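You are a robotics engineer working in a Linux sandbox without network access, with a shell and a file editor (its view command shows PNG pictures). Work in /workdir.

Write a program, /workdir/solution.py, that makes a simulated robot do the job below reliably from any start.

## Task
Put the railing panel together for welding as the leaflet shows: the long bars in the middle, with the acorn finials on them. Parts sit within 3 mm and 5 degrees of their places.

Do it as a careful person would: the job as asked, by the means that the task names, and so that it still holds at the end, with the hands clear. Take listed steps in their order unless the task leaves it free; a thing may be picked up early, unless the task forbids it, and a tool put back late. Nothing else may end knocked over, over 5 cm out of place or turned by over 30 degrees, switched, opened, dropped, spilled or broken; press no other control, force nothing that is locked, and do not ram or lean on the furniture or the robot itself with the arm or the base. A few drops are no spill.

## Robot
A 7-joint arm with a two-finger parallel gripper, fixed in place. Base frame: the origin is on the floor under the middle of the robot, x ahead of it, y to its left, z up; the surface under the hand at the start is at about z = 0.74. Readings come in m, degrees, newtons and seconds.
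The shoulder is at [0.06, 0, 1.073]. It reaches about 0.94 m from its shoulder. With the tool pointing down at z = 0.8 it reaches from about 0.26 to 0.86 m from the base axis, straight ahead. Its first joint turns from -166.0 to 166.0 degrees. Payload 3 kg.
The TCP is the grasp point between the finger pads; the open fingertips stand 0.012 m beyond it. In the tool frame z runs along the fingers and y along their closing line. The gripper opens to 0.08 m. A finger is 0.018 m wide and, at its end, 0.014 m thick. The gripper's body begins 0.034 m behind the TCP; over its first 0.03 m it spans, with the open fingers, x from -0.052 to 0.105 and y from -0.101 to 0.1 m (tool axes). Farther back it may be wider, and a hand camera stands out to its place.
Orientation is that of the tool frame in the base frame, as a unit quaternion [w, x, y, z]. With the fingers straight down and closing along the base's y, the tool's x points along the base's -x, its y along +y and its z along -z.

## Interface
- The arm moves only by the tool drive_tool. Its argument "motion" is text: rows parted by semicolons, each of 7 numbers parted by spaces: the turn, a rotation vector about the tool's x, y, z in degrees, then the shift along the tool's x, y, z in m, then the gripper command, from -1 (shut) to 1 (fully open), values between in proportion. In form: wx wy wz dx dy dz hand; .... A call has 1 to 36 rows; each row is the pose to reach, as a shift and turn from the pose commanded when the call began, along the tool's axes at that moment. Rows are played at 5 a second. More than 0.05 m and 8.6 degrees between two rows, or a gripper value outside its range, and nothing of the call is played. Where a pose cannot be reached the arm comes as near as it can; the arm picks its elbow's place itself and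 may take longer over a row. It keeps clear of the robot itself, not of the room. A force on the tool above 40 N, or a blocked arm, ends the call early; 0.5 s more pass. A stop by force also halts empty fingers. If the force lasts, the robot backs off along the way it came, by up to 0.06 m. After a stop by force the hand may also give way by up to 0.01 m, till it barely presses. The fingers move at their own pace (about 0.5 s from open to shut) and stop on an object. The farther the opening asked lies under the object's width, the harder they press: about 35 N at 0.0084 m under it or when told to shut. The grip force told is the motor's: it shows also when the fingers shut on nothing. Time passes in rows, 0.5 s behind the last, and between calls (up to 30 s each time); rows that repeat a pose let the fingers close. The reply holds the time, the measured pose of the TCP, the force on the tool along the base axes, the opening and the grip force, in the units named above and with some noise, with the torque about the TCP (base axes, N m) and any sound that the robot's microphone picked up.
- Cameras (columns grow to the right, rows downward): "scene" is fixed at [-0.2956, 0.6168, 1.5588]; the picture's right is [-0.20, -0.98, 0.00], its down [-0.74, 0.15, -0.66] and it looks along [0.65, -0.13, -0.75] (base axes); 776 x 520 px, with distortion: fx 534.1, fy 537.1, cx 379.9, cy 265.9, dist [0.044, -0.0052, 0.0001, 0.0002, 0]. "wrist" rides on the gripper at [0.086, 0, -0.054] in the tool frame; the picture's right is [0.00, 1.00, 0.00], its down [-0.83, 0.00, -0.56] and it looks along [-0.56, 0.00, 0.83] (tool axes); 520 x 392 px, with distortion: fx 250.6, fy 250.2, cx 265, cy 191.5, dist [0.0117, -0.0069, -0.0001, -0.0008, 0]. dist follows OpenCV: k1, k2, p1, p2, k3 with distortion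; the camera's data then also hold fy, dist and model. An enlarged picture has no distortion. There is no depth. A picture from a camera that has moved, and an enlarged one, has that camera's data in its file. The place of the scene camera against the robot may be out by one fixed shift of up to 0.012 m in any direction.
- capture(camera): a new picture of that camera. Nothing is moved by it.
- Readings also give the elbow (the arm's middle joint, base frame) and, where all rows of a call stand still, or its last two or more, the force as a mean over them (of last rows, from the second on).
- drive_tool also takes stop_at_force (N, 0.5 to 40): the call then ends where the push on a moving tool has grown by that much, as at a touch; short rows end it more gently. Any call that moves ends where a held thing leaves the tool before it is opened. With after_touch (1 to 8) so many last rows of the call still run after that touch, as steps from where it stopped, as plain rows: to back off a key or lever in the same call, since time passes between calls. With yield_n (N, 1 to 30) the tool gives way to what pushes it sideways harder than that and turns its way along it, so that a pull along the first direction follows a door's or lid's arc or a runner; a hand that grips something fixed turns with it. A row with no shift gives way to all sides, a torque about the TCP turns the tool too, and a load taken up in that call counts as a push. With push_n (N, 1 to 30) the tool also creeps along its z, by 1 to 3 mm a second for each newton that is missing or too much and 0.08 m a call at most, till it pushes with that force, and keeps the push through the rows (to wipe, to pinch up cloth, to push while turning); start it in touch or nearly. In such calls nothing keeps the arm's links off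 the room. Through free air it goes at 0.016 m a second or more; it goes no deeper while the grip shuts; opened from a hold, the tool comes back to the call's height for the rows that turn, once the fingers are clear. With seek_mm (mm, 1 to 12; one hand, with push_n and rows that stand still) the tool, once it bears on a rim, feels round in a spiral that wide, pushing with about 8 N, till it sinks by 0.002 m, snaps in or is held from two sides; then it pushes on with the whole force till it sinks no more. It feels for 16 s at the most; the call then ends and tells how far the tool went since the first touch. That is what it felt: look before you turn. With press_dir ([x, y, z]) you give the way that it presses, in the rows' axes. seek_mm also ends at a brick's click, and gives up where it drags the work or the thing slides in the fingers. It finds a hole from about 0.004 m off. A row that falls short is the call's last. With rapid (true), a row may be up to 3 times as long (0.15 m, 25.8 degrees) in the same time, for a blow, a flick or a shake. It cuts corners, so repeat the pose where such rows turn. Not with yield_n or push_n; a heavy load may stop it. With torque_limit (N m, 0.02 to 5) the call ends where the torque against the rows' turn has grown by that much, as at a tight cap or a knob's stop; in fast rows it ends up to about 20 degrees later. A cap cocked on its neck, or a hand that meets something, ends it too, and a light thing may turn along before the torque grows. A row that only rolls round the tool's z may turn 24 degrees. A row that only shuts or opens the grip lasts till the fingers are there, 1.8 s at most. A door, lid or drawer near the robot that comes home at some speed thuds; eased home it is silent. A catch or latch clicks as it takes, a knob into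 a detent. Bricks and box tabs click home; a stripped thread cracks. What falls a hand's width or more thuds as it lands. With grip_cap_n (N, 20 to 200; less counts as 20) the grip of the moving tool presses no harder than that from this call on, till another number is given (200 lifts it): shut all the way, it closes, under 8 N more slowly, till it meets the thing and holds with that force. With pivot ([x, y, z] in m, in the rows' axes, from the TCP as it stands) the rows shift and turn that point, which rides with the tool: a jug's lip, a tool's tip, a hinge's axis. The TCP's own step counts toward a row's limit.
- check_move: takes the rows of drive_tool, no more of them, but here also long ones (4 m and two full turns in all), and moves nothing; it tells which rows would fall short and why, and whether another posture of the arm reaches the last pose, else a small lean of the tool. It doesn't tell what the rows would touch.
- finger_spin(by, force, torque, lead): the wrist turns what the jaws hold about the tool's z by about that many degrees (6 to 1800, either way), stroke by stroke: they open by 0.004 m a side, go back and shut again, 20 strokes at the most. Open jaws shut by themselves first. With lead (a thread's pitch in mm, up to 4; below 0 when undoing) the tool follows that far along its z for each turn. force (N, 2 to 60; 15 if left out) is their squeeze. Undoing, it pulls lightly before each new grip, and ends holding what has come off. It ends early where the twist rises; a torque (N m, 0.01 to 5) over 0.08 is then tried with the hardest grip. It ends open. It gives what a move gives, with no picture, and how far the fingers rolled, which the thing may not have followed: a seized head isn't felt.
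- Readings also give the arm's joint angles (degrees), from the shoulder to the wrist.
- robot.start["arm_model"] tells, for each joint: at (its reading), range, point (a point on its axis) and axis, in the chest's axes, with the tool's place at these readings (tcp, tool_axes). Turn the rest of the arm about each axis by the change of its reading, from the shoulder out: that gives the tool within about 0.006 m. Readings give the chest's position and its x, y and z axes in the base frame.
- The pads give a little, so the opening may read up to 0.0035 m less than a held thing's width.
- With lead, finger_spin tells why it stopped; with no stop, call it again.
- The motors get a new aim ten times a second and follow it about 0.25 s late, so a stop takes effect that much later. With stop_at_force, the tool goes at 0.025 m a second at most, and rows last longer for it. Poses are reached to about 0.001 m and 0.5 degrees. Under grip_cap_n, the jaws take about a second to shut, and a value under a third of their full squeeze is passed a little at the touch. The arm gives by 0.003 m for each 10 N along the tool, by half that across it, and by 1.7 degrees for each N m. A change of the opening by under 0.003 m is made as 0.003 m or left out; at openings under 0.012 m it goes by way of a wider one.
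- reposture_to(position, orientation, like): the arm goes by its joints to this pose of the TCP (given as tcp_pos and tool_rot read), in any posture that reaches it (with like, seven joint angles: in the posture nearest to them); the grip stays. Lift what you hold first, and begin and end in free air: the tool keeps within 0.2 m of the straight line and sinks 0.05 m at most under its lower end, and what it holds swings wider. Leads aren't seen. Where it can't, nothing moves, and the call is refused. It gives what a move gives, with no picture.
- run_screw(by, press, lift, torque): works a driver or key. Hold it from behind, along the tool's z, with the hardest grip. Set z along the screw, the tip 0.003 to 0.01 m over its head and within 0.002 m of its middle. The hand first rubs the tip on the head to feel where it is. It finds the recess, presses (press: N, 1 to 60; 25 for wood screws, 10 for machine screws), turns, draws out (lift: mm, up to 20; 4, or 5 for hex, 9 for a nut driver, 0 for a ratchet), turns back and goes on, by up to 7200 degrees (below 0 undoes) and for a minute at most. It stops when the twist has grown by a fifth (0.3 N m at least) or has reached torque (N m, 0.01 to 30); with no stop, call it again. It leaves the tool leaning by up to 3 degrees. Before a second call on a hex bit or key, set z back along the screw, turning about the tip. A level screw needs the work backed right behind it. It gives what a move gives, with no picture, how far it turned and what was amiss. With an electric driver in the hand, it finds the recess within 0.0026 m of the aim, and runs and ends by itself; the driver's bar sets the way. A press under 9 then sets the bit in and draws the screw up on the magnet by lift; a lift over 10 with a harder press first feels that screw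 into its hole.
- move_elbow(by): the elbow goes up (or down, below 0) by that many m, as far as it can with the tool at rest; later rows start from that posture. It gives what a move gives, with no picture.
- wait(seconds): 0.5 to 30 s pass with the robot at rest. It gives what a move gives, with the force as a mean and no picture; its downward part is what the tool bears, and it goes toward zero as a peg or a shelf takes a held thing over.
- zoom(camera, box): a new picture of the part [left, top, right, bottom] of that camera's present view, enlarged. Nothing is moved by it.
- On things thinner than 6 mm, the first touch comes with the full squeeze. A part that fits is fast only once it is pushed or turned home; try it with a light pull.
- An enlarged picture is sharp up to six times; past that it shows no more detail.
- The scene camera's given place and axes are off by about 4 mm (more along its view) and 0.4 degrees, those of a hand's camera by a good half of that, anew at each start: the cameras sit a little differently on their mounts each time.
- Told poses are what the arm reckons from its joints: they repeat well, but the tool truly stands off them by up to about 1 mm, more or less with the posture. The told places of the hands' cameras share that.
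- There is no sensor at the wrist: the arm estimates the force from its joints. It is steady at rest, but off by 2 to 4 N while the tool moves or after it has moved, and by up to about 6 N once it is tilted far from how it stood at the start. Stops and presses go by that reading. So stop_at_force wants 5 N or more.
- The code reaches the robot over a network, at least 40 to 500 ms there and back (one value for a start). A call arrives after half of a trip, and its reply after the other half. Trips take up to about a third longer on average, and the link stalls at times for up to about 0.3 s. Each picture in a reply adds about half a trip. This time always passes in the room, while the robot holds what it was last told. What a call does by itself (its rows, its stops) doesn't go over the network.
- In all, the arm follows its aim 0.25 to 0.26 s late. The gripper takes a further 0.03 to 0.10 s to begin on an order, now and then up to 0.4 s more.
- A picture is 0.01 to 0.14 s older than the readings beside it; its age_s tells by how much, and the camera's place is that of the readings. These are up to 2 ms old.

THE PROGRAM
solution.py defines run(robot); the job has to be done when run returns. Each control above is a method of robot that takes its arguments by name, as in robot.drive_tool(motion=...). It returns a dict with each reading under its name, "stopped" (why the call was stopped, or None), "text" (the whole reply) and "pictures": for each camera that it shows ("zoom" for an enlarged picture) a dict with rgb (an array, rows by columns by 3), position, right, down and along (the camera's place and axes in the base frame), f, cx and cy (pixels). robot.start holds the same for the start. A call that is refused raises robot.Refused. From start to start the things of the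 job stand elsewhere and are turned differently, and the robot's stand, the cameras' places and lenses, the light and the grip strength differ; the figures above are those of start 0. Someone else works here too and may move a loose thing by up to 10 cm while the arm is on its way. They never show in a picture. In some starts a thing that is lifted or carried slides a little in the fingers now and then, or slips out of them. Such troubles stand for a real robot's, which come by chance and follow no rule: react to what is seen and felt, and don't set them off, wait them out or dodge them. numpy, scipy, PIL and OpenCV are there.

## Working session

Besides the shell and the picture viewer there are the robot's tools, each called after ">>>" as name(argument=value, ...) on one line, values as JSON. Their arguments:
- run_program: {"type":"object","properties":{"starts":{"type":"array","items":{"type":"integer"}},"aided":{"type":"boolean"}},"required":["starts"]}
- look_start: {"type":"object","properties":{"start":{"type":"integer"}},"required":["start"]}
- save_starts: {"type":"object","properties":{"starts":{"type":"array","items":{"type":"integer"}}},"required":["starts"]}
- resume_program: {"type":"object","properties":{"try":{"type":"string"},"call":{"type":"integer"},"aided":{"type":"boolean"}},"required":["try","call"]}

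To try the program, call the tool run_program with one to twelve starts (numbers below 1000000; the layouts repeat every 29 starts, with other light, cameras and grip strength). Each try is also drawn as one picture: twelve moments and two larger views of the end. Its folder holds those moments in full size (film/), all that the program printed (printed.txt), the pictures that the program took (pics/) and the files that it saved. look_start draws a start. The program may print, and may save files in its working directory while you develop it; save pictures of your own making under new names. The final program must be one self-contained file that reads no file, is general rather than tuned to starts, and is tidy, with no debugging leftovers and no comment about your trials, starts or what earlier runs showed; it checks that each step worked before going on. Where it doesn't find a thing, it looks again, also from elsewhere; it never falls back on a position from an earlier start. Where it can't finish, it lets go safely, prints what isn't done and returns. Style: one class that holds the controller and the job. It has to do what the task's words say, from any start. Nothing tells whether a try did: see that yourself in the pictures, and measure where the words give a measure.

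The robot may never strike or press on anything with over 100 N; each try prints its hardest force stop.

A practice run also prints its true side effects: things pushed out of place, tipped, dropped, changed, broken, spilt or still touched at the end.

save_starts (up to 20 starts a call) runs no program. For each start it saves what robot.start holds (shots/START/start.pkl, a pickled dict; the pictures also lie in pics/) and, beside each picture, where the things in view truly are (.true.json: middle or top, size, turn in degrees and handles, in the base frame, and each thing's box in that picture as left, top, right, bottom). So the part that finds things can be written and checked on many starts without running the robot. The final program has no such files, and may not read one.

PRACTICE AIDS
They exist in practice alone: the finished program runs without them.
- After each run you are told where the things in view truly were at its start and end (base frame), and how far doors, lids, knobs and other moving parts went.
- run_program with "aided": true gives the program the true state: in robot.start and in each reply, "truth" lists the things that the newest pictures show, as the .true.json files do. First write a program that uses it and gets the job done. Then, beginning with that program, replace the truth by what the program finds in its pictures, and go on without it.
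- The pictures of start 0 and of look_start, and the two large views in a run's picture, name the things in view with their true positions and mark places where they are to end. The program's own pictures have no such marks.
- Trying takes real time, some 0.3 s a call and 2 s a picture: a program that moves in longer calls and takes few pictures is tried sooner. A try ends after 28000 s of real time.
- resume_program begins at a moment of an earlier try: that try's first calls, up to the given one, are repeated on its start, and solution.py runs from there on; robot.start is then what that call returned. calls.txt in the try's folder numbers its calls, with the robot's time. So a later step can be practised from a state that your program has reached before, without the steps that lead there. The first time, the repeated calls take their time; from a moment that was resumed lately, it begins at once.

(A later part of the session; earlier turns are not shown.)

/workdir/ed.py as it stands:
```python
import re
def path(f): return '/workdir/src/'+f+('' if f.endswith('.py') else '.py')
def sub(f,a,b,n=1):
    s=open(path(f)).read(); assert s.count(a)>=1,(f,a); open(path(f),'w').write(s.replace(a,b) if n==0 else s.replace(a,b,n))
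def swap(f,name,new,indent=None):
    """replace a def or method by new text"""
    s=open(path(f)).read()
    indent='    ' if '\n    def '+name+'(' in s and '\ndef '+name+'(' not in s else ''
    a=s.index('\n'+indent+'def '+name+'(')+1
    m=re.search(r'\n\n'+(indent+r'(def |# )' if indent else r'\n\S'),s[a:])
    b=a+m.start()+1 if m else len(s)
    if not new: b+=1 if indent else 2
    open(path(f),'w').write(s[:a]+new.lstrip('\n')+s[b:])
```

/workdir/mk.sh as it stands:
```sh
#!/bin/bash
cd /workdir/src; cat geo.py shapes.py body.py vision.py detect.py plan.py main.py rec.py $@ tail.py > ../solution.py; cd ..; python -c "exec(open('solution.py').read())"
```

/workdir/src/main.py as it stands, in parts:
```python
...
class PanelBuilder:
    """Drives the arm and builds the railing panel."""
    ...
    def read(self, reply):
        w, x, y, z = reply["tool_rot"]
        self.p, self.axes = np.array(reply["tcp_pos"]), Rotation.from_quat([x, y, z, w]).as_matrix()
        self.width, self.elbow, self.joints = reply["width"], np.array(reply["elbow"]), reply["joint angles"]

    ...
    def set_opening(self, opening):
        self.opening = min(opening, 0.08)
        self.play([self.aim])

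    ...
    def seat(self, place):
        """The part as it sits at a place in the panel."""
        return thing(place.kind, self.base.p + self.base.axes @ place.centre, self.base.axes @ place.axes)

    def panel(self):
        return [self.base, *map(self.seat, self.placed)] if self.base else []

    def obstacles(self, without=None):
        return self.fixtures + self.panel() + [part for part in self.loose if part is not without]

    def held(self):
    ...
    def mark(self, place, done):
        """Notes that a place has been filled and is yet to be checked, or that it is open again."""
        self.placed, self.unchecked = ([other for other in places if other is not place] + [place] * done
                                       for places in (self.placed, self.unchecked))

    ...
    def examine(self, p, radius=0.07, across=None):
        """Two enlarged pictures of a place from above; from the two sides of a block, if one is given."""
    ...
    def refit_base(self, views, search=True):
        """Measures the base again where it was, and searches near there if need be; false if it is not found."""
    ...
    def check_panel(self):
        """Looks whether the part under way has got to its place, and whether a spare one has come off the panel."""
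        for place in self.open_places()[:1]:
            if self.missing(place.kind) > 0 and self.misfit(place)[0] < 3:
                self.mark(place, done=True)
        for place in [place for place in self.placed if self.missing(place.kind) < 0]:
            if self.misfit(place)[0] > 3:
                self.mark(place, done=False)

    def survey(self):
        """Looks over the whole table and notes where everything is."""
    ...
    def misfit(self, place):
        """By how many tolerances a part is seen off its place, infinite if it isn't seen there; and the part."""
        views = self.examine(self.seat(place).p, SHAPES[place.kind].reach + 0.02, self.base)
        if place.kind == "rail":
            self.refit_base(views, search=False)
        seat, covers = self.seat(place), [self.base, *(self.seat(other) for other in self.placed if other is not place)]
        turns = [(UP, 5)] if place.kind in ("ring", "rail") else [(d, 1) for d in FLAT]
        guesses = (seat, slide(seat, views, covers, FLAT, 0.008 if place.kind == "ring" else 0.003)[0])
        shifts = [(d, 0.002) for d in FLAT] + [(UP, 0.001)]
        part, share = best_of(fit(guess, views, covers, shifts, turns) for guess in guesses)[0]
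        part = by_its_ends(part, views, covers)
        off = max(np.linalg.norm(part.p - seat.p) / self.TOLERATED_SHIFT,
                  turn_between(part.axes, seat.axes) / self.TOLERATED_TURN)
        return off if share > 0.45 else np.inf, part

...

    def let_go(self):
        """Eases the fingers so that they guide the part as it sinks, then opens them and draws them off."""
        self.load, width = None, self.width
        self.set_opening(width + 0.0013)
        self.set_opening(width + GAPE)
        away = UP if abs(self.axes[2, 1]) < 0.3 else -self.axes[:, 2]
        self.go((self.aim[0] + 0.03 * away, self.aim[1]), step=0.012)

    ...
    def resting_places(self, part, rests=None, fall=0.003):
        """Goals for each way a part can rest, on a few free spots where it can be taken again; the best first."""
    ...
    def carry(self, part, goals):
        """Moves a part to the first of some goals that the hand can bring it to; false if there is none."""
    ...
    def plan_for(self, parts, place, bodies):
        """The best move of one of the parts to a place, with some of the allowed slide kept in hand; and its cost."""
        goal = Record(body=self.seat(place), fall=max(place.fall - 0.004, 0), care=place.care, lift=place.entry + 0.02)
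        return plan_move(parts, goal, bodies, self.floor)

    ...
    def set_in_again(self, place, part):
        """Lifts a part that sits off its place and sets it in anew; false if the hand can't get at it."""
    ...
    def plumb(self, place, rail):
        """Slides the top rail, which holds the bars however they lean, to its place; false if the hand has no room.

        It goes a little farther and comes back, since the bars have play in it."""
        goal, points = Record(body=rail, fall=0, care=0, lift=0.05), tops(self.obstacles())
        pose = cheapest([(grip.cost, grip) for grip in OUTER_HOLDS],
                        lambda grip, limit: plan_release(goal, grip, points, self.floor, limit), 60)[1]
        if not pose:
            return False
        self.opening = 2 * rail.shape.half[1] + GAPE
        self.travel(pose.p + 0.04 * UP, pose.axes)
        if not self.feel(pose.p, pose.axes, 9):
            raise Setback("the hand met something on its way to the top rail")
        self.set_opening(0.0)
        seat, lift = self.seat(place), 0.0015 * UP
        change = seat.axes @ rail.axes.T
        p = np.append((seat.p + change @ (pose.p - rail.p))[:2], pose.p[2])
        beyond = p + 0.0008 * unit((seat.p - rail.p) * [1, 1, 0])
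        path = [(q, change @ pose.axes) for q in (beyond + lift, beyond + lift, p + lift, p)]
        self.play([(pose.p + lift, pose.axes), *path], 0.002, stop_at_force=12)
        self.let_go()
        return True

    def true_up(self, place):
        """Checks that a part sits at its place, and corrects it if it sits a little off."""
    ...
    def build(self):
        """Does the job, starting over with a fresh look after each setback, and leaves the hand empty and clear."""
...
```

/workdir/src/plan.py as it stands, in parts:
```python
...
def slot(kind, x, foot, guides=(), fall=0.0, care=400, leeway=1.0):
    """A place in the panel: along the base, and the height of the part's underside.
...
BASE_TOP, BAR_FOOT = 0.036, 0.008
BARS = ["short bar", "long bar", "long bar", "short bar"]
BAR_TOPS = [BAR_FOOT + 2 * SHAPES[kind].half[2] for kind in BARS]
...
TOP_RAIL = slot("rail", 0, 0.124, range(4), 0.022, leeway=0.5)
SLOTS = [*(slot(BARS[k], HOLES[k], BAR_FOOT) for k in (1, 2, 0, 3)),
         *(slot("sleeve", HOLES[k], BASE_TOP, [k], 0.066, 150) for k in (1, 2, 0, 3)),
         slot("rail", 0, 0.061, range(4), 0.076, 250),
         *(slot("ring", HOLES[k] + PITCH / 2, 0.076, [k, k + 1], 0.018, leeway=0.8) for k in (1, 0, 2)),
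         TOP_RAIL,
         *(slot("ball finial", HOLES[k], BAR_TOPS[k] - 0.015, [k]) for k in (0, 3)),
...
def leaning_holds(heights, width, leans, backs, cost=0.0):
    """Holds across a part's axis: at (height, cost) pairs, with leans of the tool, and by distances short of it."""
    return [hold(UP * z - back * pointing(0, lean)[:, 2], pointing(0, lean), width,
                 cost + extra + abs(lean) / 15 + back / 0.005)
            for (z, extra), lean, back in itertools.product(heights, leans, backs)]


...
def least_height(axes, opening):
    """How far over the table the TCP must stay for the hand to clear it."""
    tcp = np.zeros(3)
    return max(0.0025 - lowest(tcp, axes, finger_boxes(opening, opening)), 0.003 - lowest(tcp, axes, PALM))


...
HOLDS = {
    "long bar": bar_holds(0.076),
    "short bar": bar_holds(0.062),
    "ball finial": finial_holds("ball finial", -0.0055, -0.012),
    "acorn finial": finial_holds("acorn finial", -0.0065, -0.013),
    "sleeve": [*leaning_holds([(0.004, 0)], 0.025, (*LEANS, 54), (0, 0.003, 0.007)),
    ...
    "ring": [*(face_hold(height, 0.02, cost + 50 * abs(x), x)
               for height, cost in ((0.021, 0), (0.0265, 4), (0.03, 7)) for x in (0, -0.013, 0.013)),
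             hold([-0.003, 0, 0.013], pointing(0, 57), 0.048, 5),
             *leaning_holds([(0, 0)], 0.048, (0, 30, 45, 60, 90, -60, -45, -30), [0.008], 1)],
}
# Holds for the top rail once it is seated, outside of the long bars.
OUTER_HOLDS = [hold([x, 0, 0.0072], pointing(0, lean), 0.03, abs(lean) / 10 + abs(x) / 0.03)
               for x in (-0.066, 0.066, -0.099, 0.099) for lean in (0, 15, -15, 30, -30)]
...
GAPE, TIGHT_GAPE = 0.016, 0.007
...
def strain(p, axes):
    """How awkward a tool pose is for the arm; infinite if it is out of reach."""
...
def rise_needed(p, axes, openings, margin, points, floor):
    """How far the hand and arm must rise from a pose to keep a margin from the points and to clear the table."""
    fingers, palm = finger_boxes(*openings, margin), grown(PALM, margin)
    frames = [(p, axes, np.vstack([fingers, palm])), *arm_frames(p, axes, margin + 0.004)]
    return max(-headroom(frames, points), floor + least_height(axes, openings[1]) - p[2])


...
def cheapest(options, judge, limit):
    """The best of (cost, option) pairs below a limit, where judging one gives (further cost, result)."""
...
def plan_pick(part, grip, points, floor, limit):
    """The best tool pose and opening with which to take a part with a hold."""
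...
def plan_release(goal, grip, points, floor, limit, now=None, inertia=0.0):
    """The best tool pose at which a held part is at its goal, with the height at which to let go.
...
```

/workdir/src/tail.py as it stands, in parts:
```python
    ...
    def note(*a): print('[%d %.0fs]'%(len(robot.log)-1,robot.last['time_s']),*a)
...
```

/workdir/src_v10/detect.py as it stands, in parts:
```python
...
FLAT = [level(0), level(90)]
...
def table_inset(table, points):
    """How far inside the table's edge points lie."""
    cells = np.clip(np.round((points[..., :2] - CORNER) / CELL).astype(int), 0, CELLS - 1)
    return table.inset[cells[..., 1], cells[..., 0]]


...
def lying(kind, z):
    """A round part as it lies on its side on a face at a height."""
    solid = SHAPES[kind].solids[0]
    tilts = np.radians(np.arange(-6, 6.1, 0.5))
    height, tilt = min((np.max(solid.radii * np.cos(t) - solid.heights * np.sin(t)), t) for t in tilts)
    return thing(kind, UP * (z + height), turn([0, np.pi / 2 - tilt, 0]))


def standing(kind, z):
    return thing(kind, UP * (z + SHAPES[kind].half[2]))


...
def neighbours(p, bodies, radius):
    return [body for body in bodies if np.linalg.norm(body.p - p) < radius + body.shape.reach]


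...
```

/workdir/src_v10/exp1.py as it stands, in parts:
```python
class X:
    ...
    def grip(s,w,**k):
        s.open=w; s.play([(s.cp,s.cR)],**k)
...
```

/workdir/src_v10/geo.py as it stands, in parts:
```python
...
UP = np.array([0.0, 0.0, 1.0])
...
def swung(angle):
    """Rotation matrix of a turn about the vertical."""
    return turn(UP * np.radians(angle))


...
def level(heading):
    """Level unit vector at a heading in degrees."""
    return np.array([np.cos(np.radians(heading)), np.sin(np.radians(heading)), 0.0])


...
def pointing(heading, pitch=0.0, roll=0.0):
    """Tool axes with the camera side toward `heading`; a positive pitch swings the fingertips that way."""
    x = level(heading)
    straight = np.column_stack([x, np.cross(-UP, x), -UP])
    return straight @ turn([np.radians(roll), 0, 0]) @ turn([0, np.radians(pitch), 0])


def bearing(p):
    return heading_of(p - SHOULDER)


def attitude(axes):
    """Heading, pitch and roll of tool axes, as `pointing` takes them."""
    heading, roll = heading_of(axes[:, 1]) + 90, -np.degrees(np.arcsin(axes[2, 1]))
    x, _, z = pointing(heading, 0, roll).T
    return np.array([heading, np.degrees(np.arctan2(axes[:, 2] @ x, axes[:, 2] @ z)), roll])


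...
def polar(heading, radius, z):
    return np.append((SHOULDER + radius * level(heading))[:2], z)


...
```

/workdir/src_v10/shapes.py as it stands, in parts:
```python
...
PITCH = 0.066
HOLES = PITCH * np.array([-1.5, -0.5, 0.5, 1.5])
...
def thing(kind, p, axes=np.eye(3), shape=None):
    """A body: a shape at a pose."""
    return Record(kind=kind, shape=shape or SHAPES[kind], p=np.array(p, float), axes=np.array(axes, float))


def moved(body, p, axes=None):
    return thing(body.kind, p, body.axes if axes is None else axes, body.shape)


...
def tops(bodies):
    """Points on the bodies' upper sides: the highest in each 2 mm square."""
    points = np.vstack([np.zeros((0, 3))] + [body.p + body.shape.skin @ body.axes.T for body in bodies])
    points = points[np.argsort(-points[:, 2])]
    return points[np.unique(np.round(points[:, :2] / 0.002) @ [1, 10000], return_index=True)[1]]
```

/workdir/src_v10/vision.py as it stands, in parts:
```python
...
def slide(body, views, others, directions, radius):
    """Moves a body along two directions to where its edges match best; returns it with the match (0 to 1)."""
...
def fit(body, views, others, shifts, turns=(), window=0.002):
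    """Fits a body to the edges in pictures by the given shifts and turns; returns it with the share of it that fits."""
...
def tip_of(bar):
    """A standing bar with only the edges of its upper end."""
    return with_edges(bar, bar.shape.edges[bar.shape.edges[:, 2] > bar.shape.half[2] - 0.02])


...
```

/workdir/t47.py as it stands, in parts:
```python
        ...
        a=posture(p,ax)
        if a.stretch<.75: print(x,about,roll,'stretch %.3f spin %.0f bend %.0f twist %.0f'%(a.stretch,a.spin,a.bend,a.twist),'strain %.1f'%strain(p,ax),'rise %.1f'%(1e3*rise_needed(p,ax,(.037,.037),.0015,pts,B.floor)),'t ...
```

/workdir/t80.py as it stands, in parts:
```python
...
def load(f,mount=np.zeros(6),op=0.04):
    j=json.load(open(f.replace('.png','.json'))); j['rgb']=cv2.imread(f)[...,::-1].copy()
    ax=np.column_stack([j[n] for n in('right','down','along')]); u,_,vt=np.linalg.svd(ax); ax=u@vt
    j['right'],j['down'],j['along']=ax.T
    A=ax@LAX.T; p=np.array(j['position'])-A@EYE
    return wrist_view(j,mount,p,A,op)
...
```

```bash
cd /workdir; for f in src/exp2.py src/exp5.py src/exp6.py src/exp7.py src/exp8.py; do echo "--- $f"; cat $f; done; ls runs | tail -20
```

```text
--- src/exp2.py
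def job(robot):
    s=X(robot); s.things=list(robot.start['truth'])
    def full():
        r=robot.zoom(camera='wrist',box=[0,0,520,392])
        for t in r.get('truth',[]):
            s.things=[o for o in s.things if o['name']!=t['name'] or np.linalg.norm(np.subtract(o['centre'],t['centre']))>0.005]+[t]
    b=[t for t in s.things if 'base' in t['name']][0]; bc=np.array(b['centre']);bc[2]=0
    bar=np.mean([t['centre'] for t in s.things if 'bar' in t['name']],0)
    mid=bearing(bar)
    robot.tag='survey'
    s.line([*s.cp[:2],1.08])
    for a in np.arange(mid-110,mid+30,22):
        p=SHOULDER+level(a)*0.58;p[2]=1.07
        s.travel(p,a+270,22); full()
    robot.tag='rack'
    a=bearing(bar); p=bar.copy(); p[2]=1.05
    if np.hypot(*(p-SHOULDER)[:2])>0.7: p=SHOULDER+level(a)*0.7;p[2]=1.05
    s.travel(p,a+270,0); full()
    robot.tag='calib'; a=bearing(bc)
    for rel,pitch,z in((330,0,.96),(255,0,.96),(180,0,.96),(105,0,.96),(105,30,.96),(270,30,.96)):
        s.travel(bc+UP*z,a+rel,pitch); s.shot(bc+UP*0.776,0.11)
--- src/exp5.py


def job(robot):
    """dev: hooks rails"""
    G=globals();B=PanelBuilder(robot);B.survey()
    G['drags']=lambda *a:[];G['shoves']=lambda *a:[];plan0=G['plan_push'];last=[]
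    G['plan_push']=lambda *a:(last.append(plan0(*a)),last[-1])[1]
    for n in range(2):
        try:
            part=max((p for p in B.loose if p.kind=='rail'),key=lambda p:radius_of(p.p))
            if not B.push_clear(part): break
            p,axes=slid(part,part.p,part.axes,last[-1].shift,last[-1].yaw)
            now=min((q for q in B.loose if q.kind=='rail'),key=lambda q:np.linalg.norm(q.p-p))
            print('The hook',last[-1].shift*1e3,last[-1].yaw,'error',(now.p-p)*1e3,round(wrap(heading_of(now.axes[:,0])-heading_of(axes[:,0]),180),1))
        except Setback as e:
            note('setback',e);B.attempt(B.clear_hand,B.survey)
--- src/exp6.py

def least_stretch(p,axes):
    z=axes[:,2];d=p-WRIST_TO_TCP*z-SHOULDER;a=d@z
    return np.hypot(a,np.linalg.norm(d-a*z)-WRIST_OFFSET)
def job(robot):
    B=PanelBuilder(robot);b=8
    B.opening=0.05
    B.fly(polar(b,0.6,1.0),pointing(b+270,20))
    for side,sign in ((0,1),(180,-1)):
      B.fly(polar(b,0.6,1.0),pointing(b+side+360*(side==0),0))
      for pitch,off,st in [(45,0,.705),(45,0,.712),(45,0,.716),(45,0,.7185),(35,0,.716),(52,0,.716),(45,15,.712),(45,15,.716),(45,30,.712),(45,-15,.716),(45,-30,.712),(35,-45,.712)]:
        axes=pointing(b+side+off,sign*pitch);r=.95
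        while least_stretch(polar(b,r,.84),axes)>st: r-=.0005
        p=polar(b,r,.84)
        try:
            B.fly(p+.075*UP-.05*level(b),axes);B.go((p+.075*UP,axes));B.go((p+.03*UP,axes),step=.02)
            f=B.feel(p,axes,9);l=robot.last
            note(side,pitch,off,st,'r %.3f'%r,f,'err',(B.p-p)*1e3,'%.1f'%turn_between(B.axes,axes),l['ft_force'],l['joint angles'],'elb',(B.elbow-posture(p,axes).elbow)*1e3)
            B.rise(.035)
        except Setback as e: note(side,pitch,off,st,e,robot.last['text'][:200])
        B.fly(polar(b,0.7,.95),pointing(b+side,sign*20))
--- src/exp7.py

def job(robot):
    B=PanelBuilder(robot);b=8
    B.opening=0.05
    for r,pitch,off in [(.5,-15,0),(.5,-28,0),(.44,-15,0),(.44,-24,0),(.38,0,0),(.32,0,0),(.38,-15,0),(.47,-15,25),(.47,-15,-25),(.47,-15,50),(.47,-15,-50),(.47,-26,15),(.47,-26,-15),(.47,-26,30),(.47,-26,-30),(.47,-26,50),(.47,-26,-50),(.40,-15,30),(.40,-15,-60),(.56,-26,20),(.56,-26,-35),(.58,45,180),(.66,45,180),(.66,45,160)]:
        B.fly(polar(b,0.58,1.05),pointing(b+270,20))
        axes=pointing(b+180+off,pitch);p=polar(b,r,.79)
        try:
            B.fly(p+.22*UP,axes);B.go((p+.075*UP,axes),step=.025);e1=(B.p-p-.075*UP)*1e3;B.go((p+.03*UP,axes),step=.02)
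            f=B.feel(p,axes,9);l=robot.last;a=posture(p,axes)
            note(r,pitch,off,f,'err',e1,(B.p-p)*1e3,'%.1f'%turn_between(B.axes,axes),np.array(l['ft_force']),np.array(l['joint angles']).round(),'elb',((B.elbow-a.elbow)*1e3).round(),'model bend %.0f tw %.0f'%(a.bend,a.twist))
            B.rise(.035)
        except Setback as e: note(r,pitch,off,e,robot.last['text'][:100],robot.last['joint angles'])
    B.fly(polar(b,0.58,1.05),pointing(b+270,20));note(B.joints)
--- src/exp8.py


def job(robot):
    """dev: goes on from a resumed moment"""
    robot.start={**robot.start,'pictures':robot.capture(camera='wrist')['pictures']}
    B=PanelBuilder(robot);B.placed=SLOTS[:PLACED];B.setbacks=1
    B.base=thing('base',BASE[:2]+[.74],turn(UP*np.radians(BASE[2])))
    B.mount=np.array(MOUNT)
    stop=SLOTS[PLACED+1];inst=B.install
    def install(p):
        if p is stop: raise KeyboardInterrupt
        inst(p)
    B.install=install
    try: B.build()
    except KeyboardInterrupt: B.withdraw()
PLACED=7;BASE=[0.4555257751551242, 0.32688312482333703, 46.78510061426665];MOUNT=[-0.00018353311721634055, 6.427501712740101e-05, -0.0005445239998426332, -0.00047850675750654736, 0.0008798887503038668, 0.0013447304800348785]
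034_start231
034_start233
034_start235
034_start245
034_start246
034_start259
035_start207
035_start208
035_start209
035_start210
035_start216
035_start218
035_start221
035_start229
035_start231
035_start235
036_start209
036_start23
036_start246
036_start68
```

```bash
cd /workdir; python3 - <<'E'
import re,collections
src=open('t87.py').read().split('print(len(rows))')[0]
exec(src)
import numpy as np
C=collections.defaultdict(list)
for r in rows:
    pitch=float(re.findall(r'-?\d+\.?\d*',r['rel'])[1]); rise=float(r['rel'].split()[-1])
    y=float(re.findall(r'-?\d+\.?\d*',r['mm'])[1])
    C[(r['x'],r['grip'],round(pitch/10)*10)].append((round(rise*1e3),y))
for k in sorted(C):
    v=np.array(C[k]); print(k,len(v),'fall',v[:,0].min(),np.median(v[:,0]),v[:,0].max(),'|y| sorted',np.sort(np.abs(v[:,1]))[-5:])
E
grep -n "=====\|feel\|misfit" runs/036_start209/out.txt | sed -n 1,200p | grep -A4 "ring 0.066" | cut -c1-200 | head -20
```

```text
('-0.066', '[-13. 21. 0.]', -20) 9 fall 10.0 14.0 17.0 |y| sorted [0.7 0.8 0.8 1.  1.1]
('-0.066', '[-13. 21. 0.]', -10) 1 fall 17.0 17.0 17.0 |y| sorted [0.4]
('-0.066', '[-13. 21. 0.]', 0) 5 fall 9.0 11.0 11.0 |y| sorted [0.  0.  0.1 0.2 1. ]
('-0.066', '[-13. 21. 0.]', 10) 2 fall 10.0 11.0 12.0 |y| sorted [0.  0.1]
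('-0.066', '[-13. 26.5 0. ]', 0) 1 fall 7.0 7.0 7.0 |y| sorted [0.7]
('-0.066', '[0. 26.5 0. ]', -10) 1 fall 17.0 17.0 17.0 |y| sorted [0.5]
('-0.066', '[0. 30. 0.]', 0) 1 fall 16.0 16.0 16.0 |y| sorted [0.4]
('-0.066', '[13. 21. 0.]', -60) 3 fall 0.0 0.0 1.0 |y| sorted [0.  0.2 0.2]
('-0.066', '[13. 21. 0.]', 10) 17 fall 4.0 6.0 8.0 |y| sorted [1.2 1.2 1.4 1.6 1.8]
('-0.066', '[13. 21. 0.]', 20) 17 fall 0.0 6.0 8.0 |y| sorted [0.8 0.8 0.9 1.  1.4]
('-0.066', '[13. 26.5 0. ]', -60) 1 fall 0.0 0.0 0.0 |y| sorted [0.6]
('0.0', '[-13. 26.5 0. ]', -10) 56 fall 10.0 13.0 17.0 |y| sorted [1.2 1.4 1.6 1.9 2.1]
('0.066', '[-13. 21. 0.]', 0) 1 fall 11.0 11.0 11.0 |y| sorted [0.1]
('0.066', '[-13. 21. 0.]', 10) 1 fall 12.0 12.0 12.0 |y| sorted [0.1]
('0.066', '[-13. 26.5 0. ]', 0) 2 fall 5.0 5.5 6.0 |y| sorted [0.1 0.2]
('0.066', '[13. 21. 0.]', 10) 30 fall 4.0 6.0 10.0 |y| sorted [1.9 4.  6.6 7.7 9.3]
('0.066', '[13. 21. 0.]', 20) 22 fall 0.0 5.0 7.0 |y| sorted [0.7 1.  1.4 6.4 9.9]
('0.066', '[13. 26.5 0. ]', 20) 1 fall 0.0 0.0 0.0 |y| sorted [0.6]
('0.066', '[13. 30. 0.]', 10) 1 fall 0.0 0.0 0.0 |y| sorted [0.2]
('0.066', '[13. 30. 0.]', 20) 1 fall 0.0 0.0 0.0 |y| sorted [0.1]
123:[339 631s] ===== ring 0.066
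125:[345 640s]   feel True [-0.1  0.1 -0.5] [1.1, 0.3, -0.7]
130:[353 658s]   feel True [ 0.2 -0.3 -0.8] [-0.4, -0.1, -0.2]
131:[360 669s]   misfit ring inf [0.12, 0.15] [-0.4  6.6  1.1] [-0.  -0.  -0.7]
137:[382 716s] ===== ring 0.066
143:[398 759s] ===== ring 0.066
151:[418 823s] ===== ring 0.066
157:[432 862s] ===== ring 0.066
164:[450 918s] ===== ring 0.066
170:[466 961s] ===== ring 0.066
176:[480 1006s] ===== ring 0.066
```

```bash
cd /workdir; python3 - <<'E'
from ed import *
sub('main','''        goal, points = Record(body=rail, fall=0, care=0, lift=0.05), tops(self.obstacles())
''','''        goal, points = Record(body=rail, fall=0, care=0, lift=0.05), tops(self.obstacles(without=place))
''')
sub('main','''    def panel(self):
        return [self.base, *map(self.seat, self.placed)] if self.base else []

    def obstacles(self, without=None):
        return self.fixtures + self.panel() + [part for part in self.loose if part is not without]
''','''    def panel(self, without=None):
        return [self.base, *(self.seat(place) for place in self.placed if place is not without)] if self.base else []

    def obstacles(self, without=None):
        """All that is known to be there, but for one loose part or the part at one place."""
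        return self.fixtures + self.panel(without) + [part for part in self.loose if part is not without]
''')
sub('main','''        seat, covers = self.seat(place), [self.base, *(self.seat(other) for other in self.placed if other is not place)]
''','''        seat, covers = self.seat(place), self.panel(without=place)
''')
sub('plan','((0.021, 0), (0.0265, 4), (0.03, 7))','((0.0265, 0), (0.03, 3), (0.021, 5))')
E
cat > t90.py <<'E'
import sys,pickle,time
exec(''.join(open('src/'+f+'.py').read() for f in 'geo shapes body vision detect plan main'.split()))
np.set_printoptions(precision=1,suppress=True,linewidth=200)
log=pickle.load(open('runs/036_start209/log.pkl','rb'))
W=[l['world'] for l in log if 'world' in l][-1]
B=object.__new__(PanelBuilder);B.floor=W['floor']
T=[thing(*t) for t in W['things']]
for t in T: print(t.kind,t.p*1e3,t.axes[:,2])
B.base=[t for t in T if t.kind=='base'][0];i=T.index(B.base)
B.fixtures=T[:i];B.placed=SLOTS[:11];B.loose=T[i+12:]
ring=[t for t in B.loose if t.kind=='ring'][0]
points=tops(neighbours(ring.p,B.obstacles(without=ring),0.4))
for g in HOLDS['ring']:
    print(g.p*1e3,g.width,plan_pick(ring,g,points,B.floor,60)[0])
for h in (142,322):
  for pitch in (0,10,15,20,25,30,35,40,45,-10,-15,-20,-25,-30,-35,-40,-45):
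    axes=pointing(h+90,pitch)
    for back in (0.008,):
        p=ring.p-back*axes[:,2];p[2]=max(p[2],B.floor+least_height(axes,0.055)+0.0005)
        print(h+90,pitch,'z %.1f'%((p[2]-B.floor)*1e3),'strain %.1f'%strain(p,axes),'rise %.1f'%(1e3*rise_needed(p,axes,(0.055,0.055),0.0015,points,B.floor)))
E
python3 t90.py; grep -n "def pointing" -A8 src/geo.py; grep -n "def attitude" -A10 src/geo.py;  grep -n "def steady_rests" -A14 src/*.py
```

```text
leaflet [567.  574.4 739.9] [0.4 0.3 0.9]
tray [735.   85.  739.9] [0. 0. 1.]
rack [214.7 647.4 739.9] [0. 0. 1.]
base [512.8 297.5 739.7] [0. 0. 1.]
long bar [538.8 277.1 837.7] [0. 0. 1.]
long bar [486.8 317.8 837.7] [0. 0. 1.]
short bar [590.8 236.5 823.7] [0. 0. 1.]
short bar [434.8 358.4 823.7] [0. 0. 1.]
sleeve [538.8 277.1 788.2] [0. 0. 1.]
sleeve [486.8 317.8 788.2] [0. 0. 1.]
sleeve [590.8 236.5 788.2] [0. 0. 1.]
sleeve [434.8 358.4 788.2] [0. 0. 1.]
rail [512.8 297.5 808.2] [0. 0. 1.]
ring [512.8 297.5 839.7] [0.6 0.8 0. ]
ring [564.8 256.8 839.7] [0.6 0.8 0. ]
rail [717.4 195.1 747.4] [0. 0. 1.]
acorn finial [521.5 495.6 764.4] [0. 0. 1.]
acorn finial [356.5 566.9 764.4] [0. 0. 1.]
ball finial [253.6 550.2 763.4] [0. 0. 1.]
ball finial [307.  772.8 763.4] [0. 0. 1.]
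ring [440.6 289.6 749.9] [0. 0. 1.]
[ 0.  26.5  0. ] 0.02 inf
[-13.   26.5   0. ] 0.02 inf
[13.  26.5  0. ] 0.02 inf
[ 0. 30.  0.] 0.02 inf
[-13.  30.   0.] 0.02 inf
[13. 30.  0.] 0.02 inf
[ 0. 21.  0.] 0.02 inf
[-13.  21.   0.] 0.02 inf
[13. 21.  0.] 0.02 inf
[-3.  0. 13.] 0.048 inf
[0. 0. 8.] 0.048 inf
[-4.   0.   6.9] 0.048 inf
[-5.7  0.   5.7] 0.048 inf
[-6.9  0.   4. ] 0.048 inf
[-8.  0.  0.] 0.048 inf
[6.9 0.  4. ] 0.048 inf
[5.7 0.  5.7] 0.048 inf
[4.  0.  6.9] 0.048 inf
232 0 z 18.0 strain 1.6 rise 126.8
232 10 z 17.9 strain 0.6 rise 136.0
232 15 z 17.7 strain 0.9 rise 140.2
232 20 z 17.5 strain 1.2 rise 144.1
232 25 z 17.7 strain 1.6 rise 147.5
232 30 z 17.9 strain 2.0 rise 150.6
232 35 z 18.0 strain 2.5 rise 153.7
232 40 z 18.0 strain 3.0 rise 156.8
232 45 z 17.8 strain 3.5 rise 161.7
232 -10 z 17.9 strain inf rise 116.5
232 -15 z 17.7 strain inf rise 3.4
232 -20 z 17.5 strain inf rise -0.7
232 -25 z 17.7 strain 15.3 rise -0.5
232 -30 z 19.6 strain inf rise -0.5
232 -35 z 28.6 strain inf rise -0.5
232 -40 z 37.4 strain inf rise -0.5
232 -45 z 45.9 strain inf rise -0.5
412 0 z 18.0 strain 2.3 rise 66.3
412 10 z 17.9 strain inf rise 111.4
412 15 z 17.7 strain inf rise 108.2
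412 20 z 17.5 strain inf rise 104.5
412 25 z 17.7 strain 15.7 rise 103.4
412 30 z 17.9 strain inf rise 99.0
412 35 z 18.0 strain inf rise 90.5
412 40 z 18.0 strain inf rise 80.1
412 45 z 17.8 strain inf rise -0.5
412 -10 z 17.9 strain 1.3 rise 103.3
412 -15 z 17.7 strain 1.5 rise 115.3
412 -20 z 17.5 strain 1.9 rise 130.6
412 -25 z 17.7 strain 2.2 rise 135.1
412 -30 z 19.6 strain 2.7 rise 142.3
412 -35 z 28.6 strain 3.1 rise 140.4
412 -40 z 37.4 strain 3.7 rise 137.2
412 -45 z 45.9 strain 4.2 rise 133.6
66:def pointing(heading, pitch=0.0, roll=0.0):
67-    """Tool axes with the camera side toward `heading`; a positive pitch swings the fingertips that way."""
68-    x = level(heading)
69-    straight = np.column_stack([x, np.cross(-UP, x), -UP])
70-    return straight @ turn([np.radians(roll), 0, 0]) @ turn([0, np.radians(pitch), 0])
71-
72-
73-def bearing(p):
74-    return heading_of(p - SHOULDER)
77:def attitude(axes):
78-    """Heading, pitch and roll of tool axes, as `pointing` takes them."""
79-    heading, roll = heading_of(axes[:, 1]) + 90, -np.degrees(np.arcsin(axes[2, 1]))
80-    x, _, z = pointing(heading, 0, roll).T
81-    return np.array([heading, np.degrees(np.arctan2(axes[:, 2] @ x, axes[:, 2] @ z)), roll])
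82-
83-
84-def posture(p, axes):
85-    """How the arm stands, with its elbow up, at a tool pose."""
86-    z = axes[:, 2]
87-    back = p - WRIST_TO_TCP * z
src/detect.py:198:def steady_rests(kind, z):
src/detect.py-199-    """The ways in which a part stays put on a face at a height, the handiest first."""
src/detect.py-200-    rests = [standing(kind, z)] * ("bar" not in kind) + ([] if kind == "rail" else [lying(kind, z)])
src/detect.py-201-    return rests[::-1] if kind == "ring" else rests
src/detect.py-202-
src/detect.py-203-
src/detect.py-204-def rolled(rail, angle):
src/detect.py-205-    """A rail that lies flat, rolled about its length by an angle in degrees and again resting on the same face."""
src/detect.py-206-    axes, skin = rail.axes @ turn([np.radians(angle), 0, 0]), rail.shape.skin
src/detect.py-207-    return moved(rail, rail.p + UP * ((skin @ rail.axes[2]).min() - (skin @ axes[2]).min()), axes)
src/detect.py-208-
src/detect.py-209-
src/detect.py-210-def long_axis(body):
src/detect.py-211-    return body.axes[:, body.shape.half.argmax()]
src/detect.py-212-
```

```bash
cd /workdir; cat > t91.py <<'E'
import sys,pickle,time
exec(''.join(open('src/'+f+'.py').read() for f in 'geo shapes body vision detect plan main'.split()))
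from multiprocessing import Pool
np.set_printoptions(precision=1,suppress=True,linewidth=200)
import glob,re
bases=[]
for f in sorted(glob.glob('runs/0[23][0-9]_*/out.txt')):
    m=re.search(r'mount.*base \[ *(-?[\d.]+) +(-?[\d.]+).* h(-?\d+)',open(f).read())
    if m:
        b=tuple(map(float,m.groups()))
        if not any(abs(b[0]-o[0])+abs(b[1]-o[1])<6 for o in bases): bases.append(b)
print(len(bases))
extra=leaning_holds([(0.001, 0)], 0.048, (20,-20,26,-26,50), [0.008], 2)
extra2=leaning_holds([(0.0, 0)], 0.048, (0,15,-15,20,-20,26,-26,33,-33,45,52), [0.017], 2)
def one(a):
    (x,y,h),lx,ly=a
    B=object.__new__(PanelBuilder);B.floor=.74
    B.base=thing('base',[x/1e3,y/1e3,.74],swung(h));B.fixtures=[];B.loose=[];B.placed=SLOTS[:11]
    ring=thing('ring',B.base.p+B.base.axes@[lx,ly,0.01])
    pts=tops(B.obstacles())
    return [any(plan_pick(ring,g,pts,.74,60)[1] for g in H) for H in (HOLDS['ring'],extra,extra2)]
for ly in (.045,.051,.06,.07):
    A=[(b,lx,s*ly) for b in bases for lx in (0.06,) for s in (1,-1)]
    with Pool(8) as P: R=np.array(P.map(one,A))
    print(ly,R[:,0].mean(),R[:,:2].any(1).mean(),R.any(1).mean())
E
nproc; time python3 t91.py
```

```text
2
26
0.045 0.6346153846153846 0.6346153846153846 0.9423076923076923
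0.051 0.6538461538461539 0.8269230769230769 0.9807692307692307
0.06 0.7692307692307693 0.9615384615384616 1.0
0.07 0.9615384615384616 0.9615384615384616 1.0
real	1m30.241s
user	2m55.983s
sys	0m0.220s
```

```bash
cd /workdir; python3 - <<'E'
from ed import *
sub('plan','''             *leaning_holds([(0, 0)], 0.048, (0, 30, 45, 60, 90, -60, -45, -30), [0.008], 1)],
''','''             *leaning_holds([(0, 0)], 0.048, (0, 30, 45, 60, 90, -60, -45, -30), [0.008], 1),
             *leaning_holds([(0.001, 0)], 0.048, (15, -15, 20, -20, 26, -26, 33, -33), (0.008, 0.014), 8)],
''')
sub('main','''                self.mark(place, done=True)
                self.let_go()
''','''                self.mark(place, done=True)
                self.let_go(TIGHT_GAPE if place.kind == "ring" else GAPE)
''')
sub('main','def let_go(self):','def let_go(self, gape=GAPE):')
sub('main','self.set_opening(width + GAPE)','self.set_opening(width + gape)')
E
cat > src/exp10.py <<'E'


def job(robot):
    """dev: skews the top rail on purpose, and has it trued again; repeats the third ring or lays it by the base"""
    B=PanelBuilder(robot);inst=B.install;seed=int(robot.start['pictures']['wrist']['f']*1000);rng=np.random.default_rng(seed)
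    def tips():
        views=B.examine(B.seat(TOP_RAIL).p,0.146,B.base);B.refit_base(views,search=False);out=[]
        for k in range(4):
            bar=thing(BARS[k],B.base.p+B.base.axes@[HOLES[k],0,(BAR_FOOT+BAR_TOPS[k])/2])
            cov=[x for x in B.panel() if np.linalg.norm(x.p-bar.p)>0.001]
            t=slide(tip_of(bar),views,cov,FLAT,0.005)[0]
            t,sh=fit(t,views,cov,[(d,0.003) for d in FLAT]+[(UP,0.0003)])
            out.append(((t.p-bar.p)@B.base.axes*1000)[:2])
        note('  TIPS',*out,'base',B.base.p*1e3)
    state=set()
    def lay():
        ring=[p for p in B.loose if p.kind=='ring'][0]
        if not B.carry(ring,B.resting_places(ring,[lying('ring',B.floor) if abs(lying('ring',B.floor).axes[2,2])>.9 else standing('ring',B.floor)])): note('LAY no flat');return
        ring=B.loose[-1];H=HOLDS['ring'];HOLDS['ring']=H[-16:][1::2]
        try:
            side=np.sign(-B.base.p@B.base.axes[:,1])
            goals=[Record(body=moved(ring,np.append((B.base.p+B.base.axes@[lx,s*0.054,0])[:2],ring.p[2])),fall=0.003,care=1000,lift=0.05) for s in (side,-side) for lx in (0.05,-0.05,0)]
            goals=[g for g in goals if table_inset(B.table,g.body.p)>0.04]
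            note('LAY',B.carry(ring,goals))
        finally: HOLDS['ring']=H
        B.loose.pop();B.survey()
    def install(p):
        if p is SLOTS[11] and seed%2 and 'lay' not in state:
            state.add('lay');lay()
        if p is SLOTS[12] and not seed%2 and 'ring' not in state:
            state.add('ring')
            for k in range(3):
                note('AGAIN');B.set_in_again(SLOTS[11],B.seat(SLOTS[11]));B.true_up(SLOTS[11])
        if p is SLOTS[13] and 'skew' not in state:
            state.add('skew');tips()
            for k in range(3):
                off=0.003*level(rng.uniform(0,360))
                rail=B.misfit(TOP_RAIL)[1];seat=B.seat
                B.seat=lambda q:(moved(seat(q),seat(q).p+off) if q is TOP_RAIL else seat(q))
                note('SKEW',off@B.base.axes*1e3)
                try: B.plumb(TOP_RAIL,rail)
                finally: del B.seat
                B.mark(TOP_RAIL,True);B.true_up(TOP_RAIL);tips()
        inst(p)
    B.install=install
    B.build()
E
cat > t92.py <<'E'
import sys,pickle,time
exec(''.join(open('src/'+f+'.py').read() for f in 'geo shapes body vision detect plan main'.split()))
np.set_printoptions(precision=1,suppress=True,linewidth=200)
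import glob,re
print(lying('ring',.74).axes[2],standing('ring',.74).axes[2])
bases=[]
for f in sorted(glob.glob('runs/0[23][0-9]_*/out.txt')):
    m=re.search(r'mount.*base \[ *(-?[\d.]+) +(-?[\d.]+).* h(-?\d+)',open(f).read())
    if m:
        b=tuple(map(float,m.groups()))
        if not any(abs(b[0]-o[0])+abs(b[1]-o[1])<6 for o in bases): bases.append(b)
for x,y,h in bases:
    B=object.__new__(PanelBuilder);B.floor=.74
    B.base=thing('base',[x/1e3,y/1e3,.74],swung(h));B.fixtures=[];B.loose=[];B.placed=SLOTS[:13]
    rail=B.seat(TOP_RAIL)
    goal, points = Record(body=rail, fall=0, care=0, lift=0.05), tops(B.obstacles(without=TOP_RAIL))
    c,pose = cheapest([(grip.cost, grip) for grip in OUTER_HOLDS],lambda grip, limit: plan_release(goal, grip, points, B.floor, limit), 60)
    out=[(x,y,h),round(c,1),pose and ((pose.p-rail.p)@rail.axes*1e3,attitude(pose.axes),pose.margin)]
    for k in (9,10,11):
        B.placed=SLOTS[:k];pl=SLOTS[k];ring=thing('ring',polar(bearing(B.base.p)+(30 if bearing(B.base.p)<0 else -30),.55,.764),lying('ring',.74).axes if abs(lying('ring',.74).axes[2,2])<.5 else standing('ring',.74).axes)
        c,m=B.plan_for([ring],pl,B.obstacles())
        out.append(m and (m.grip.p[:2]*1e3,round(attitude(m.release.axes)[1]),round(m.release.rise*1e3)))
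    print(*out)
E
time python3 t92.py | sed 's/array//g;s/np.float64//g'
```

```text
[-1.  0.  0.] [0. 0. 1.]
(498.2, 424.6, 51.0) 4.3 (([-99. ,   0. ,   7.2]), ([231.,   0.,  -0.]), 0.006) (([-13. ,  26.5]), -10, 13) (([-13. ,  26.5]), 5, 6) (([13. , 26.5]), 15, 3)
(476.7, 409.8, 144.0) 4.3 (([-99. ,   0. ,   7.2]), ([-36.,   0.,  -0.]), 0.006) (([-13. ,  26.5]), -10, 13) (([13. , 26.5]), 15, 3) (([13. , 26.5]), 15, 3)
(481.8, 288.2, 71.0) 4.5 (([-99. ,   0. ,   7.2]), ([251.,   0.,  -0.]), 0.006) (([-13. ,  26.5]), -10, 13) (([ 0. , 26.5]), -15, 10) (([13. , 26.5]), 15, 3)
(408.1, 398.5, 125.0) 4.3 (([-99. ,   0. ,   7.2]), ([-55.,   0.,  -0.]), 0.006) (([-13. ,  26.5]), -10, 13) (([13. , 26.5]), 15, 2) (([13. , 26.5]), 15, 2)
(507.2, 434.8, 154.0) 4.3 (([-99. ,   0. ,   7.2]), ([-26.,   0.,  -0.]), 0.006) (([-13. ,  26.5]), -10, 13) (([13. , 26.5]), 15, 3) (([13. , 26.5]), 15, 1)
(474.7, 271.7, 133.0) 4.3 (([-99. ,  -0. ,   7.2]), ([-47.,   0.,  -0.]), 0.006) (([-13. ,  26.5]), -10, 13) (([13. , 26.5]), 15, 1) (([13. , 26.5]), 15, 3)
(465.4, 285.0, 154.0) 4.3 (([-99. ,  -0. ,   7.2]), ([-26.,   0.,  -0.]), 0.006) (([-13. ,  26.5]), -10, 13) (([13. , 26.5]), 15, 3) (([13. , 26.5]), 15, 3)
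(528.0, -78.9, 155.0) 4.5 (([-99. ,   0. ,   7.2]), ([-25.,   0.,  -0.]), 0.006) (([-13. ,  26.5]), -10, 13) (([13. , 26.5]), 15, 3) (([-13. ,  26.5]), 5, 6)
(503.3, 225.5, 132.0) 4.3 (([-99. ,  -0. ,   7.2]), ([-48.,   0.,  -0.]), 0.006) (([-13. ,  26.5]), -10, 13) (([13. , 26.5]), 15, 2) (([13. , 26.5]), 15, 3)
(426.6, 424.0, 138.0) 4.3 (([-99. ,  -0. ,   7.2]), ([-42.,   0.,  -0.]), 0.006) (([-13. ,  26.5]), -10, 13) (([13. , 26.5]), 15, 2) (([13. , 26.5]), 15, 3)
(484.7, 351.8, 130.0) 4.3 (([-99. ,   0. ,   7.2]), ([-50.,   0.,  -0.]), 0.006) (([-13. ,  26.5]), -10, 13) (([13. , 26.5]), 15, 3) (([13. , 26.5]), 15, 3)
(446.2, -19.2, 28.0) 6.7 (([99. , -0. ,  7.2]), ([208.,  15.,  -0.]), 0.006) (([-13. ,  26.5]), -10, 13) (([-13.,  21.]), -20, 12) (([13. , 26.5]), 15, 3)
(404.0, 383.0, 126.0) 4.3 (([-99. ,   0. ,   7.2]), ([-54.,   0.,  -0.]), 0.006) (([-13. ,  26.5]), -10, 13) (([13. , 26.5]), 15, 3) (([13. , 26.5]), 15, 3)
(455.2, 326.9, 47.0) 4.6 (([-99. ,   0. ,   7.2]), ([227.,   0.,  -0.]), 0.006) (([-13. ,  26.5]), -10, 13) (([-13. ,  26.5]), 5, 6) (([13. , 26.5]), 15, 3)
(440.3, -141.9, 34.0) 6.7 (([99. , -0. ,  7.2]), ([214.,  15.,  -0.]), 0.006) (([-13. ,  26.5]), -10, 13) (([13. , 26.5]), -55, 0) (([13. , 26.5]), 15, 3)
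(480.5, 360.3, 35.0) 4.4 (([-99. ,   0. ,   7.2]), ([215.,   0.,  -0.]), 0.006) (([-13. ,  26.5]), -10, 13) (([-13. ,  26.5]), 5, 6) (([13. , 26.5]), 15, 2)
(483.1, -152.2, 95.0) 4.3 (([-99. ,  -0. ,   7.2]), ([-85.,   0.,  -0.]), 0.006) (([-13. ,  26.5]), -10, 13) (([13. , 26.5]), 15, 3) (([13. , 26.5]), 15, 3)
(513.6, 296.6, 142.0) 4.3 (([-99. ,  -0. ,   7.2]), ([-38.,   0.,  -0.]), 0.006) (([-13. ,  26.5]), -10, 13) (([13. , 26.5]), 15, 3) (([13. , 26.5]), 15, 2)
(488.4, 164.4, 44.0) 4.8 (([-99. ,   0. ,   7.2]), ([224.,   0.,  -0.]), 0.006) (([-13. ,  26.5]), -10, 13) (([ 0., 30.]), -5, 14) (([13. , 26.5]), 15, 3)
(623.4, 329.3, 54.0) 4.3 (([-99. ,   0. ,   7.2]), ([234.,   0.,  -0.]), 0.006) (([-13. ,  26.5]), -10, 13) (([ 0. , 26.5]), -15, 10) (([13. , 26.5]), 15, 3)
(494.9, -129.6, 20.0) 4.7 (([-99. ,   0. ,   7.2]), ([200.,   0.,  -0.]), 0.006) (([-13. ,  26.5]), -10, 13) (([ 0. , 26.5]), -10, 13) (([13. , 26.5]), 15, 3)
(589.2, 243.6, 63.0) 4.3 (([-99. ,  -0. ,   7.2]), ([243.,   0.,  -0.]), 0.006) (([-13. ,  26.5]), -10, 13) (([ 0. , 26.5]), -15, 10) (([13. , 26.5]), 15, 3)
(535.0, -57.5, 90.0) 4.3 (([-99. ,  -0. ,   7.2]), ([270.,   0.,  -0.]), 0.006) (([-13. ,  26.5]), -10, 13) (([13. , 26.5]), 15, 3) (([13. , 26.5]), 15, 2)
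(400.8, 293.2, 120.0) 4.5 (([-99. ,   0. ,   7.2]), ([-60.,   0.,  -0.]), 0.006) (([-13. ,  26.5]), -10, 13) (([13. , 26.5]), 15, 3) (([13. , 26.5]), 15, 3)
(457.1, 341.7, 0.0) 4.3 (([99. ,  0. ,  7.2]), ([ 0.,  0., -0.]), 0.006) (([-13. ,  26.5]), -10, 13) (([13. , 26.5]), 15, 1) (([13. , 26.5]), 15, 3)
(284.0, -351.4, 50.0) 4.4 (([-99. ,   0. ,   7.2]), ([230.,   0.,  -0.]), 0.006) (([-13. ,  26.5]), -10, 13) (([13. , 26.5]), 15, 3) (([13. , 26.5]), 15, 3)
real	0m27.495s
user	0m27.663s
sys	0m0.028s
```

```bash
cd /workdir; python3 - <<'E'
from ed import *
sub('plan','''         *(slot("ring", HOLES[k] + PITCH / 2, 0.076, [k, k + 1], 0.018, leeway=0.8) for k in (1, 0, 2)),
''','''         *(slot("ring", HOLES[k] + PITCH / 2, 0.076, [k, k + 1], 0.018, care, leeway=0.8)
           for k, care in ((1, 400), (0, 800), (2, 800))),
''')
E
python3 t92.py | sed 's/array//g;s/np.float64//g' | cut -c75- | sort | uniq -c; ./mk.sh exp10.py
```

```text
      1 
      1 ([-13. ,  26.5]), -10, 13) (([13. , 26.5]), 15, 1) (([13. , 26.5]), 15, 0)
      3 .006) (([-13. ,  26.5]), -10, 13) (([ 0. , 26.5]), -15, 10) (([13. , 26.5]), 15, 0)
      1 .006) (([-13. ,  26.5]), -10, 13) (([ 0., 30.]), -5, 14) (([13. , 26.5]), 15, 0)
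      2 .006) (([-13. ,  26.5]), -10, 13) (([-13. ,  26.5]), 5, 6) (([13. , 26.5]), 15, 0)
      1 .006) (([-13. ,  26.5]), -10, 13) (([-13. ,  26.5]), 5, 6) (([13. , 26.5]), 15, 2)
      1 .006) (([-13. ,  26.5]), -10, 13) (([13. , 26.5]), 15, 0) (([13. , 26.5]), 15, 2)
      1 0.006) (([-13. ,  26.5]), -10, 13) (([-13.,  30.]), -20, 6) (([13. , 26.5]), 15, 0)
      1 0.006) (([-13. ,  26.5]), -10, 13) (([13. , 26.5]), 15, 0) (([-13. ,  26.5]), 5, 6)
      7 0.006) (([-13. ,  26.5]), -10, 13) (([13. , 26.5]), 15, 0) (([13. , 26.5]), 15, 0)
      1 0.006) (([-13. ,  26.5]), -10, 13) (([13. , 26.5]), 15, 0) (([13. , 26.5]), 15, 1)
      1 0.006) (([-13. ,  26.5]), -10, 13) (([13. , 26.5]), 15, 0) (([13. , 26.5]), 15, 2)
      1 0.006) (([-13. ,  26.5]), -10, 13) (([13. , 26.5]), 15, 1) (([13. , 26.5]), 15, 0)
      2 0.006) (([-13. ,  26.5]), -10, 13) (([13. , 26.5]), 15, 2) (([13. , 26.5]), 15, 0)
      1 0.006) (([-13. ,  26.5]), -10, 13) (([13. , 26.5]), 15, 2) (([13. , 26.5]), 15, 2)
      1 06) (([-13. ,  26.5]), -10, 13) (([13. , 26.5]), -55, 0) (([13. , 26.5]), 15, 0)
      1 6) (([-13. ,  26.5]), -10, 13) (([-13.,  21.]), -20, 12) (([13. , 26.5]), 15, 0)
```

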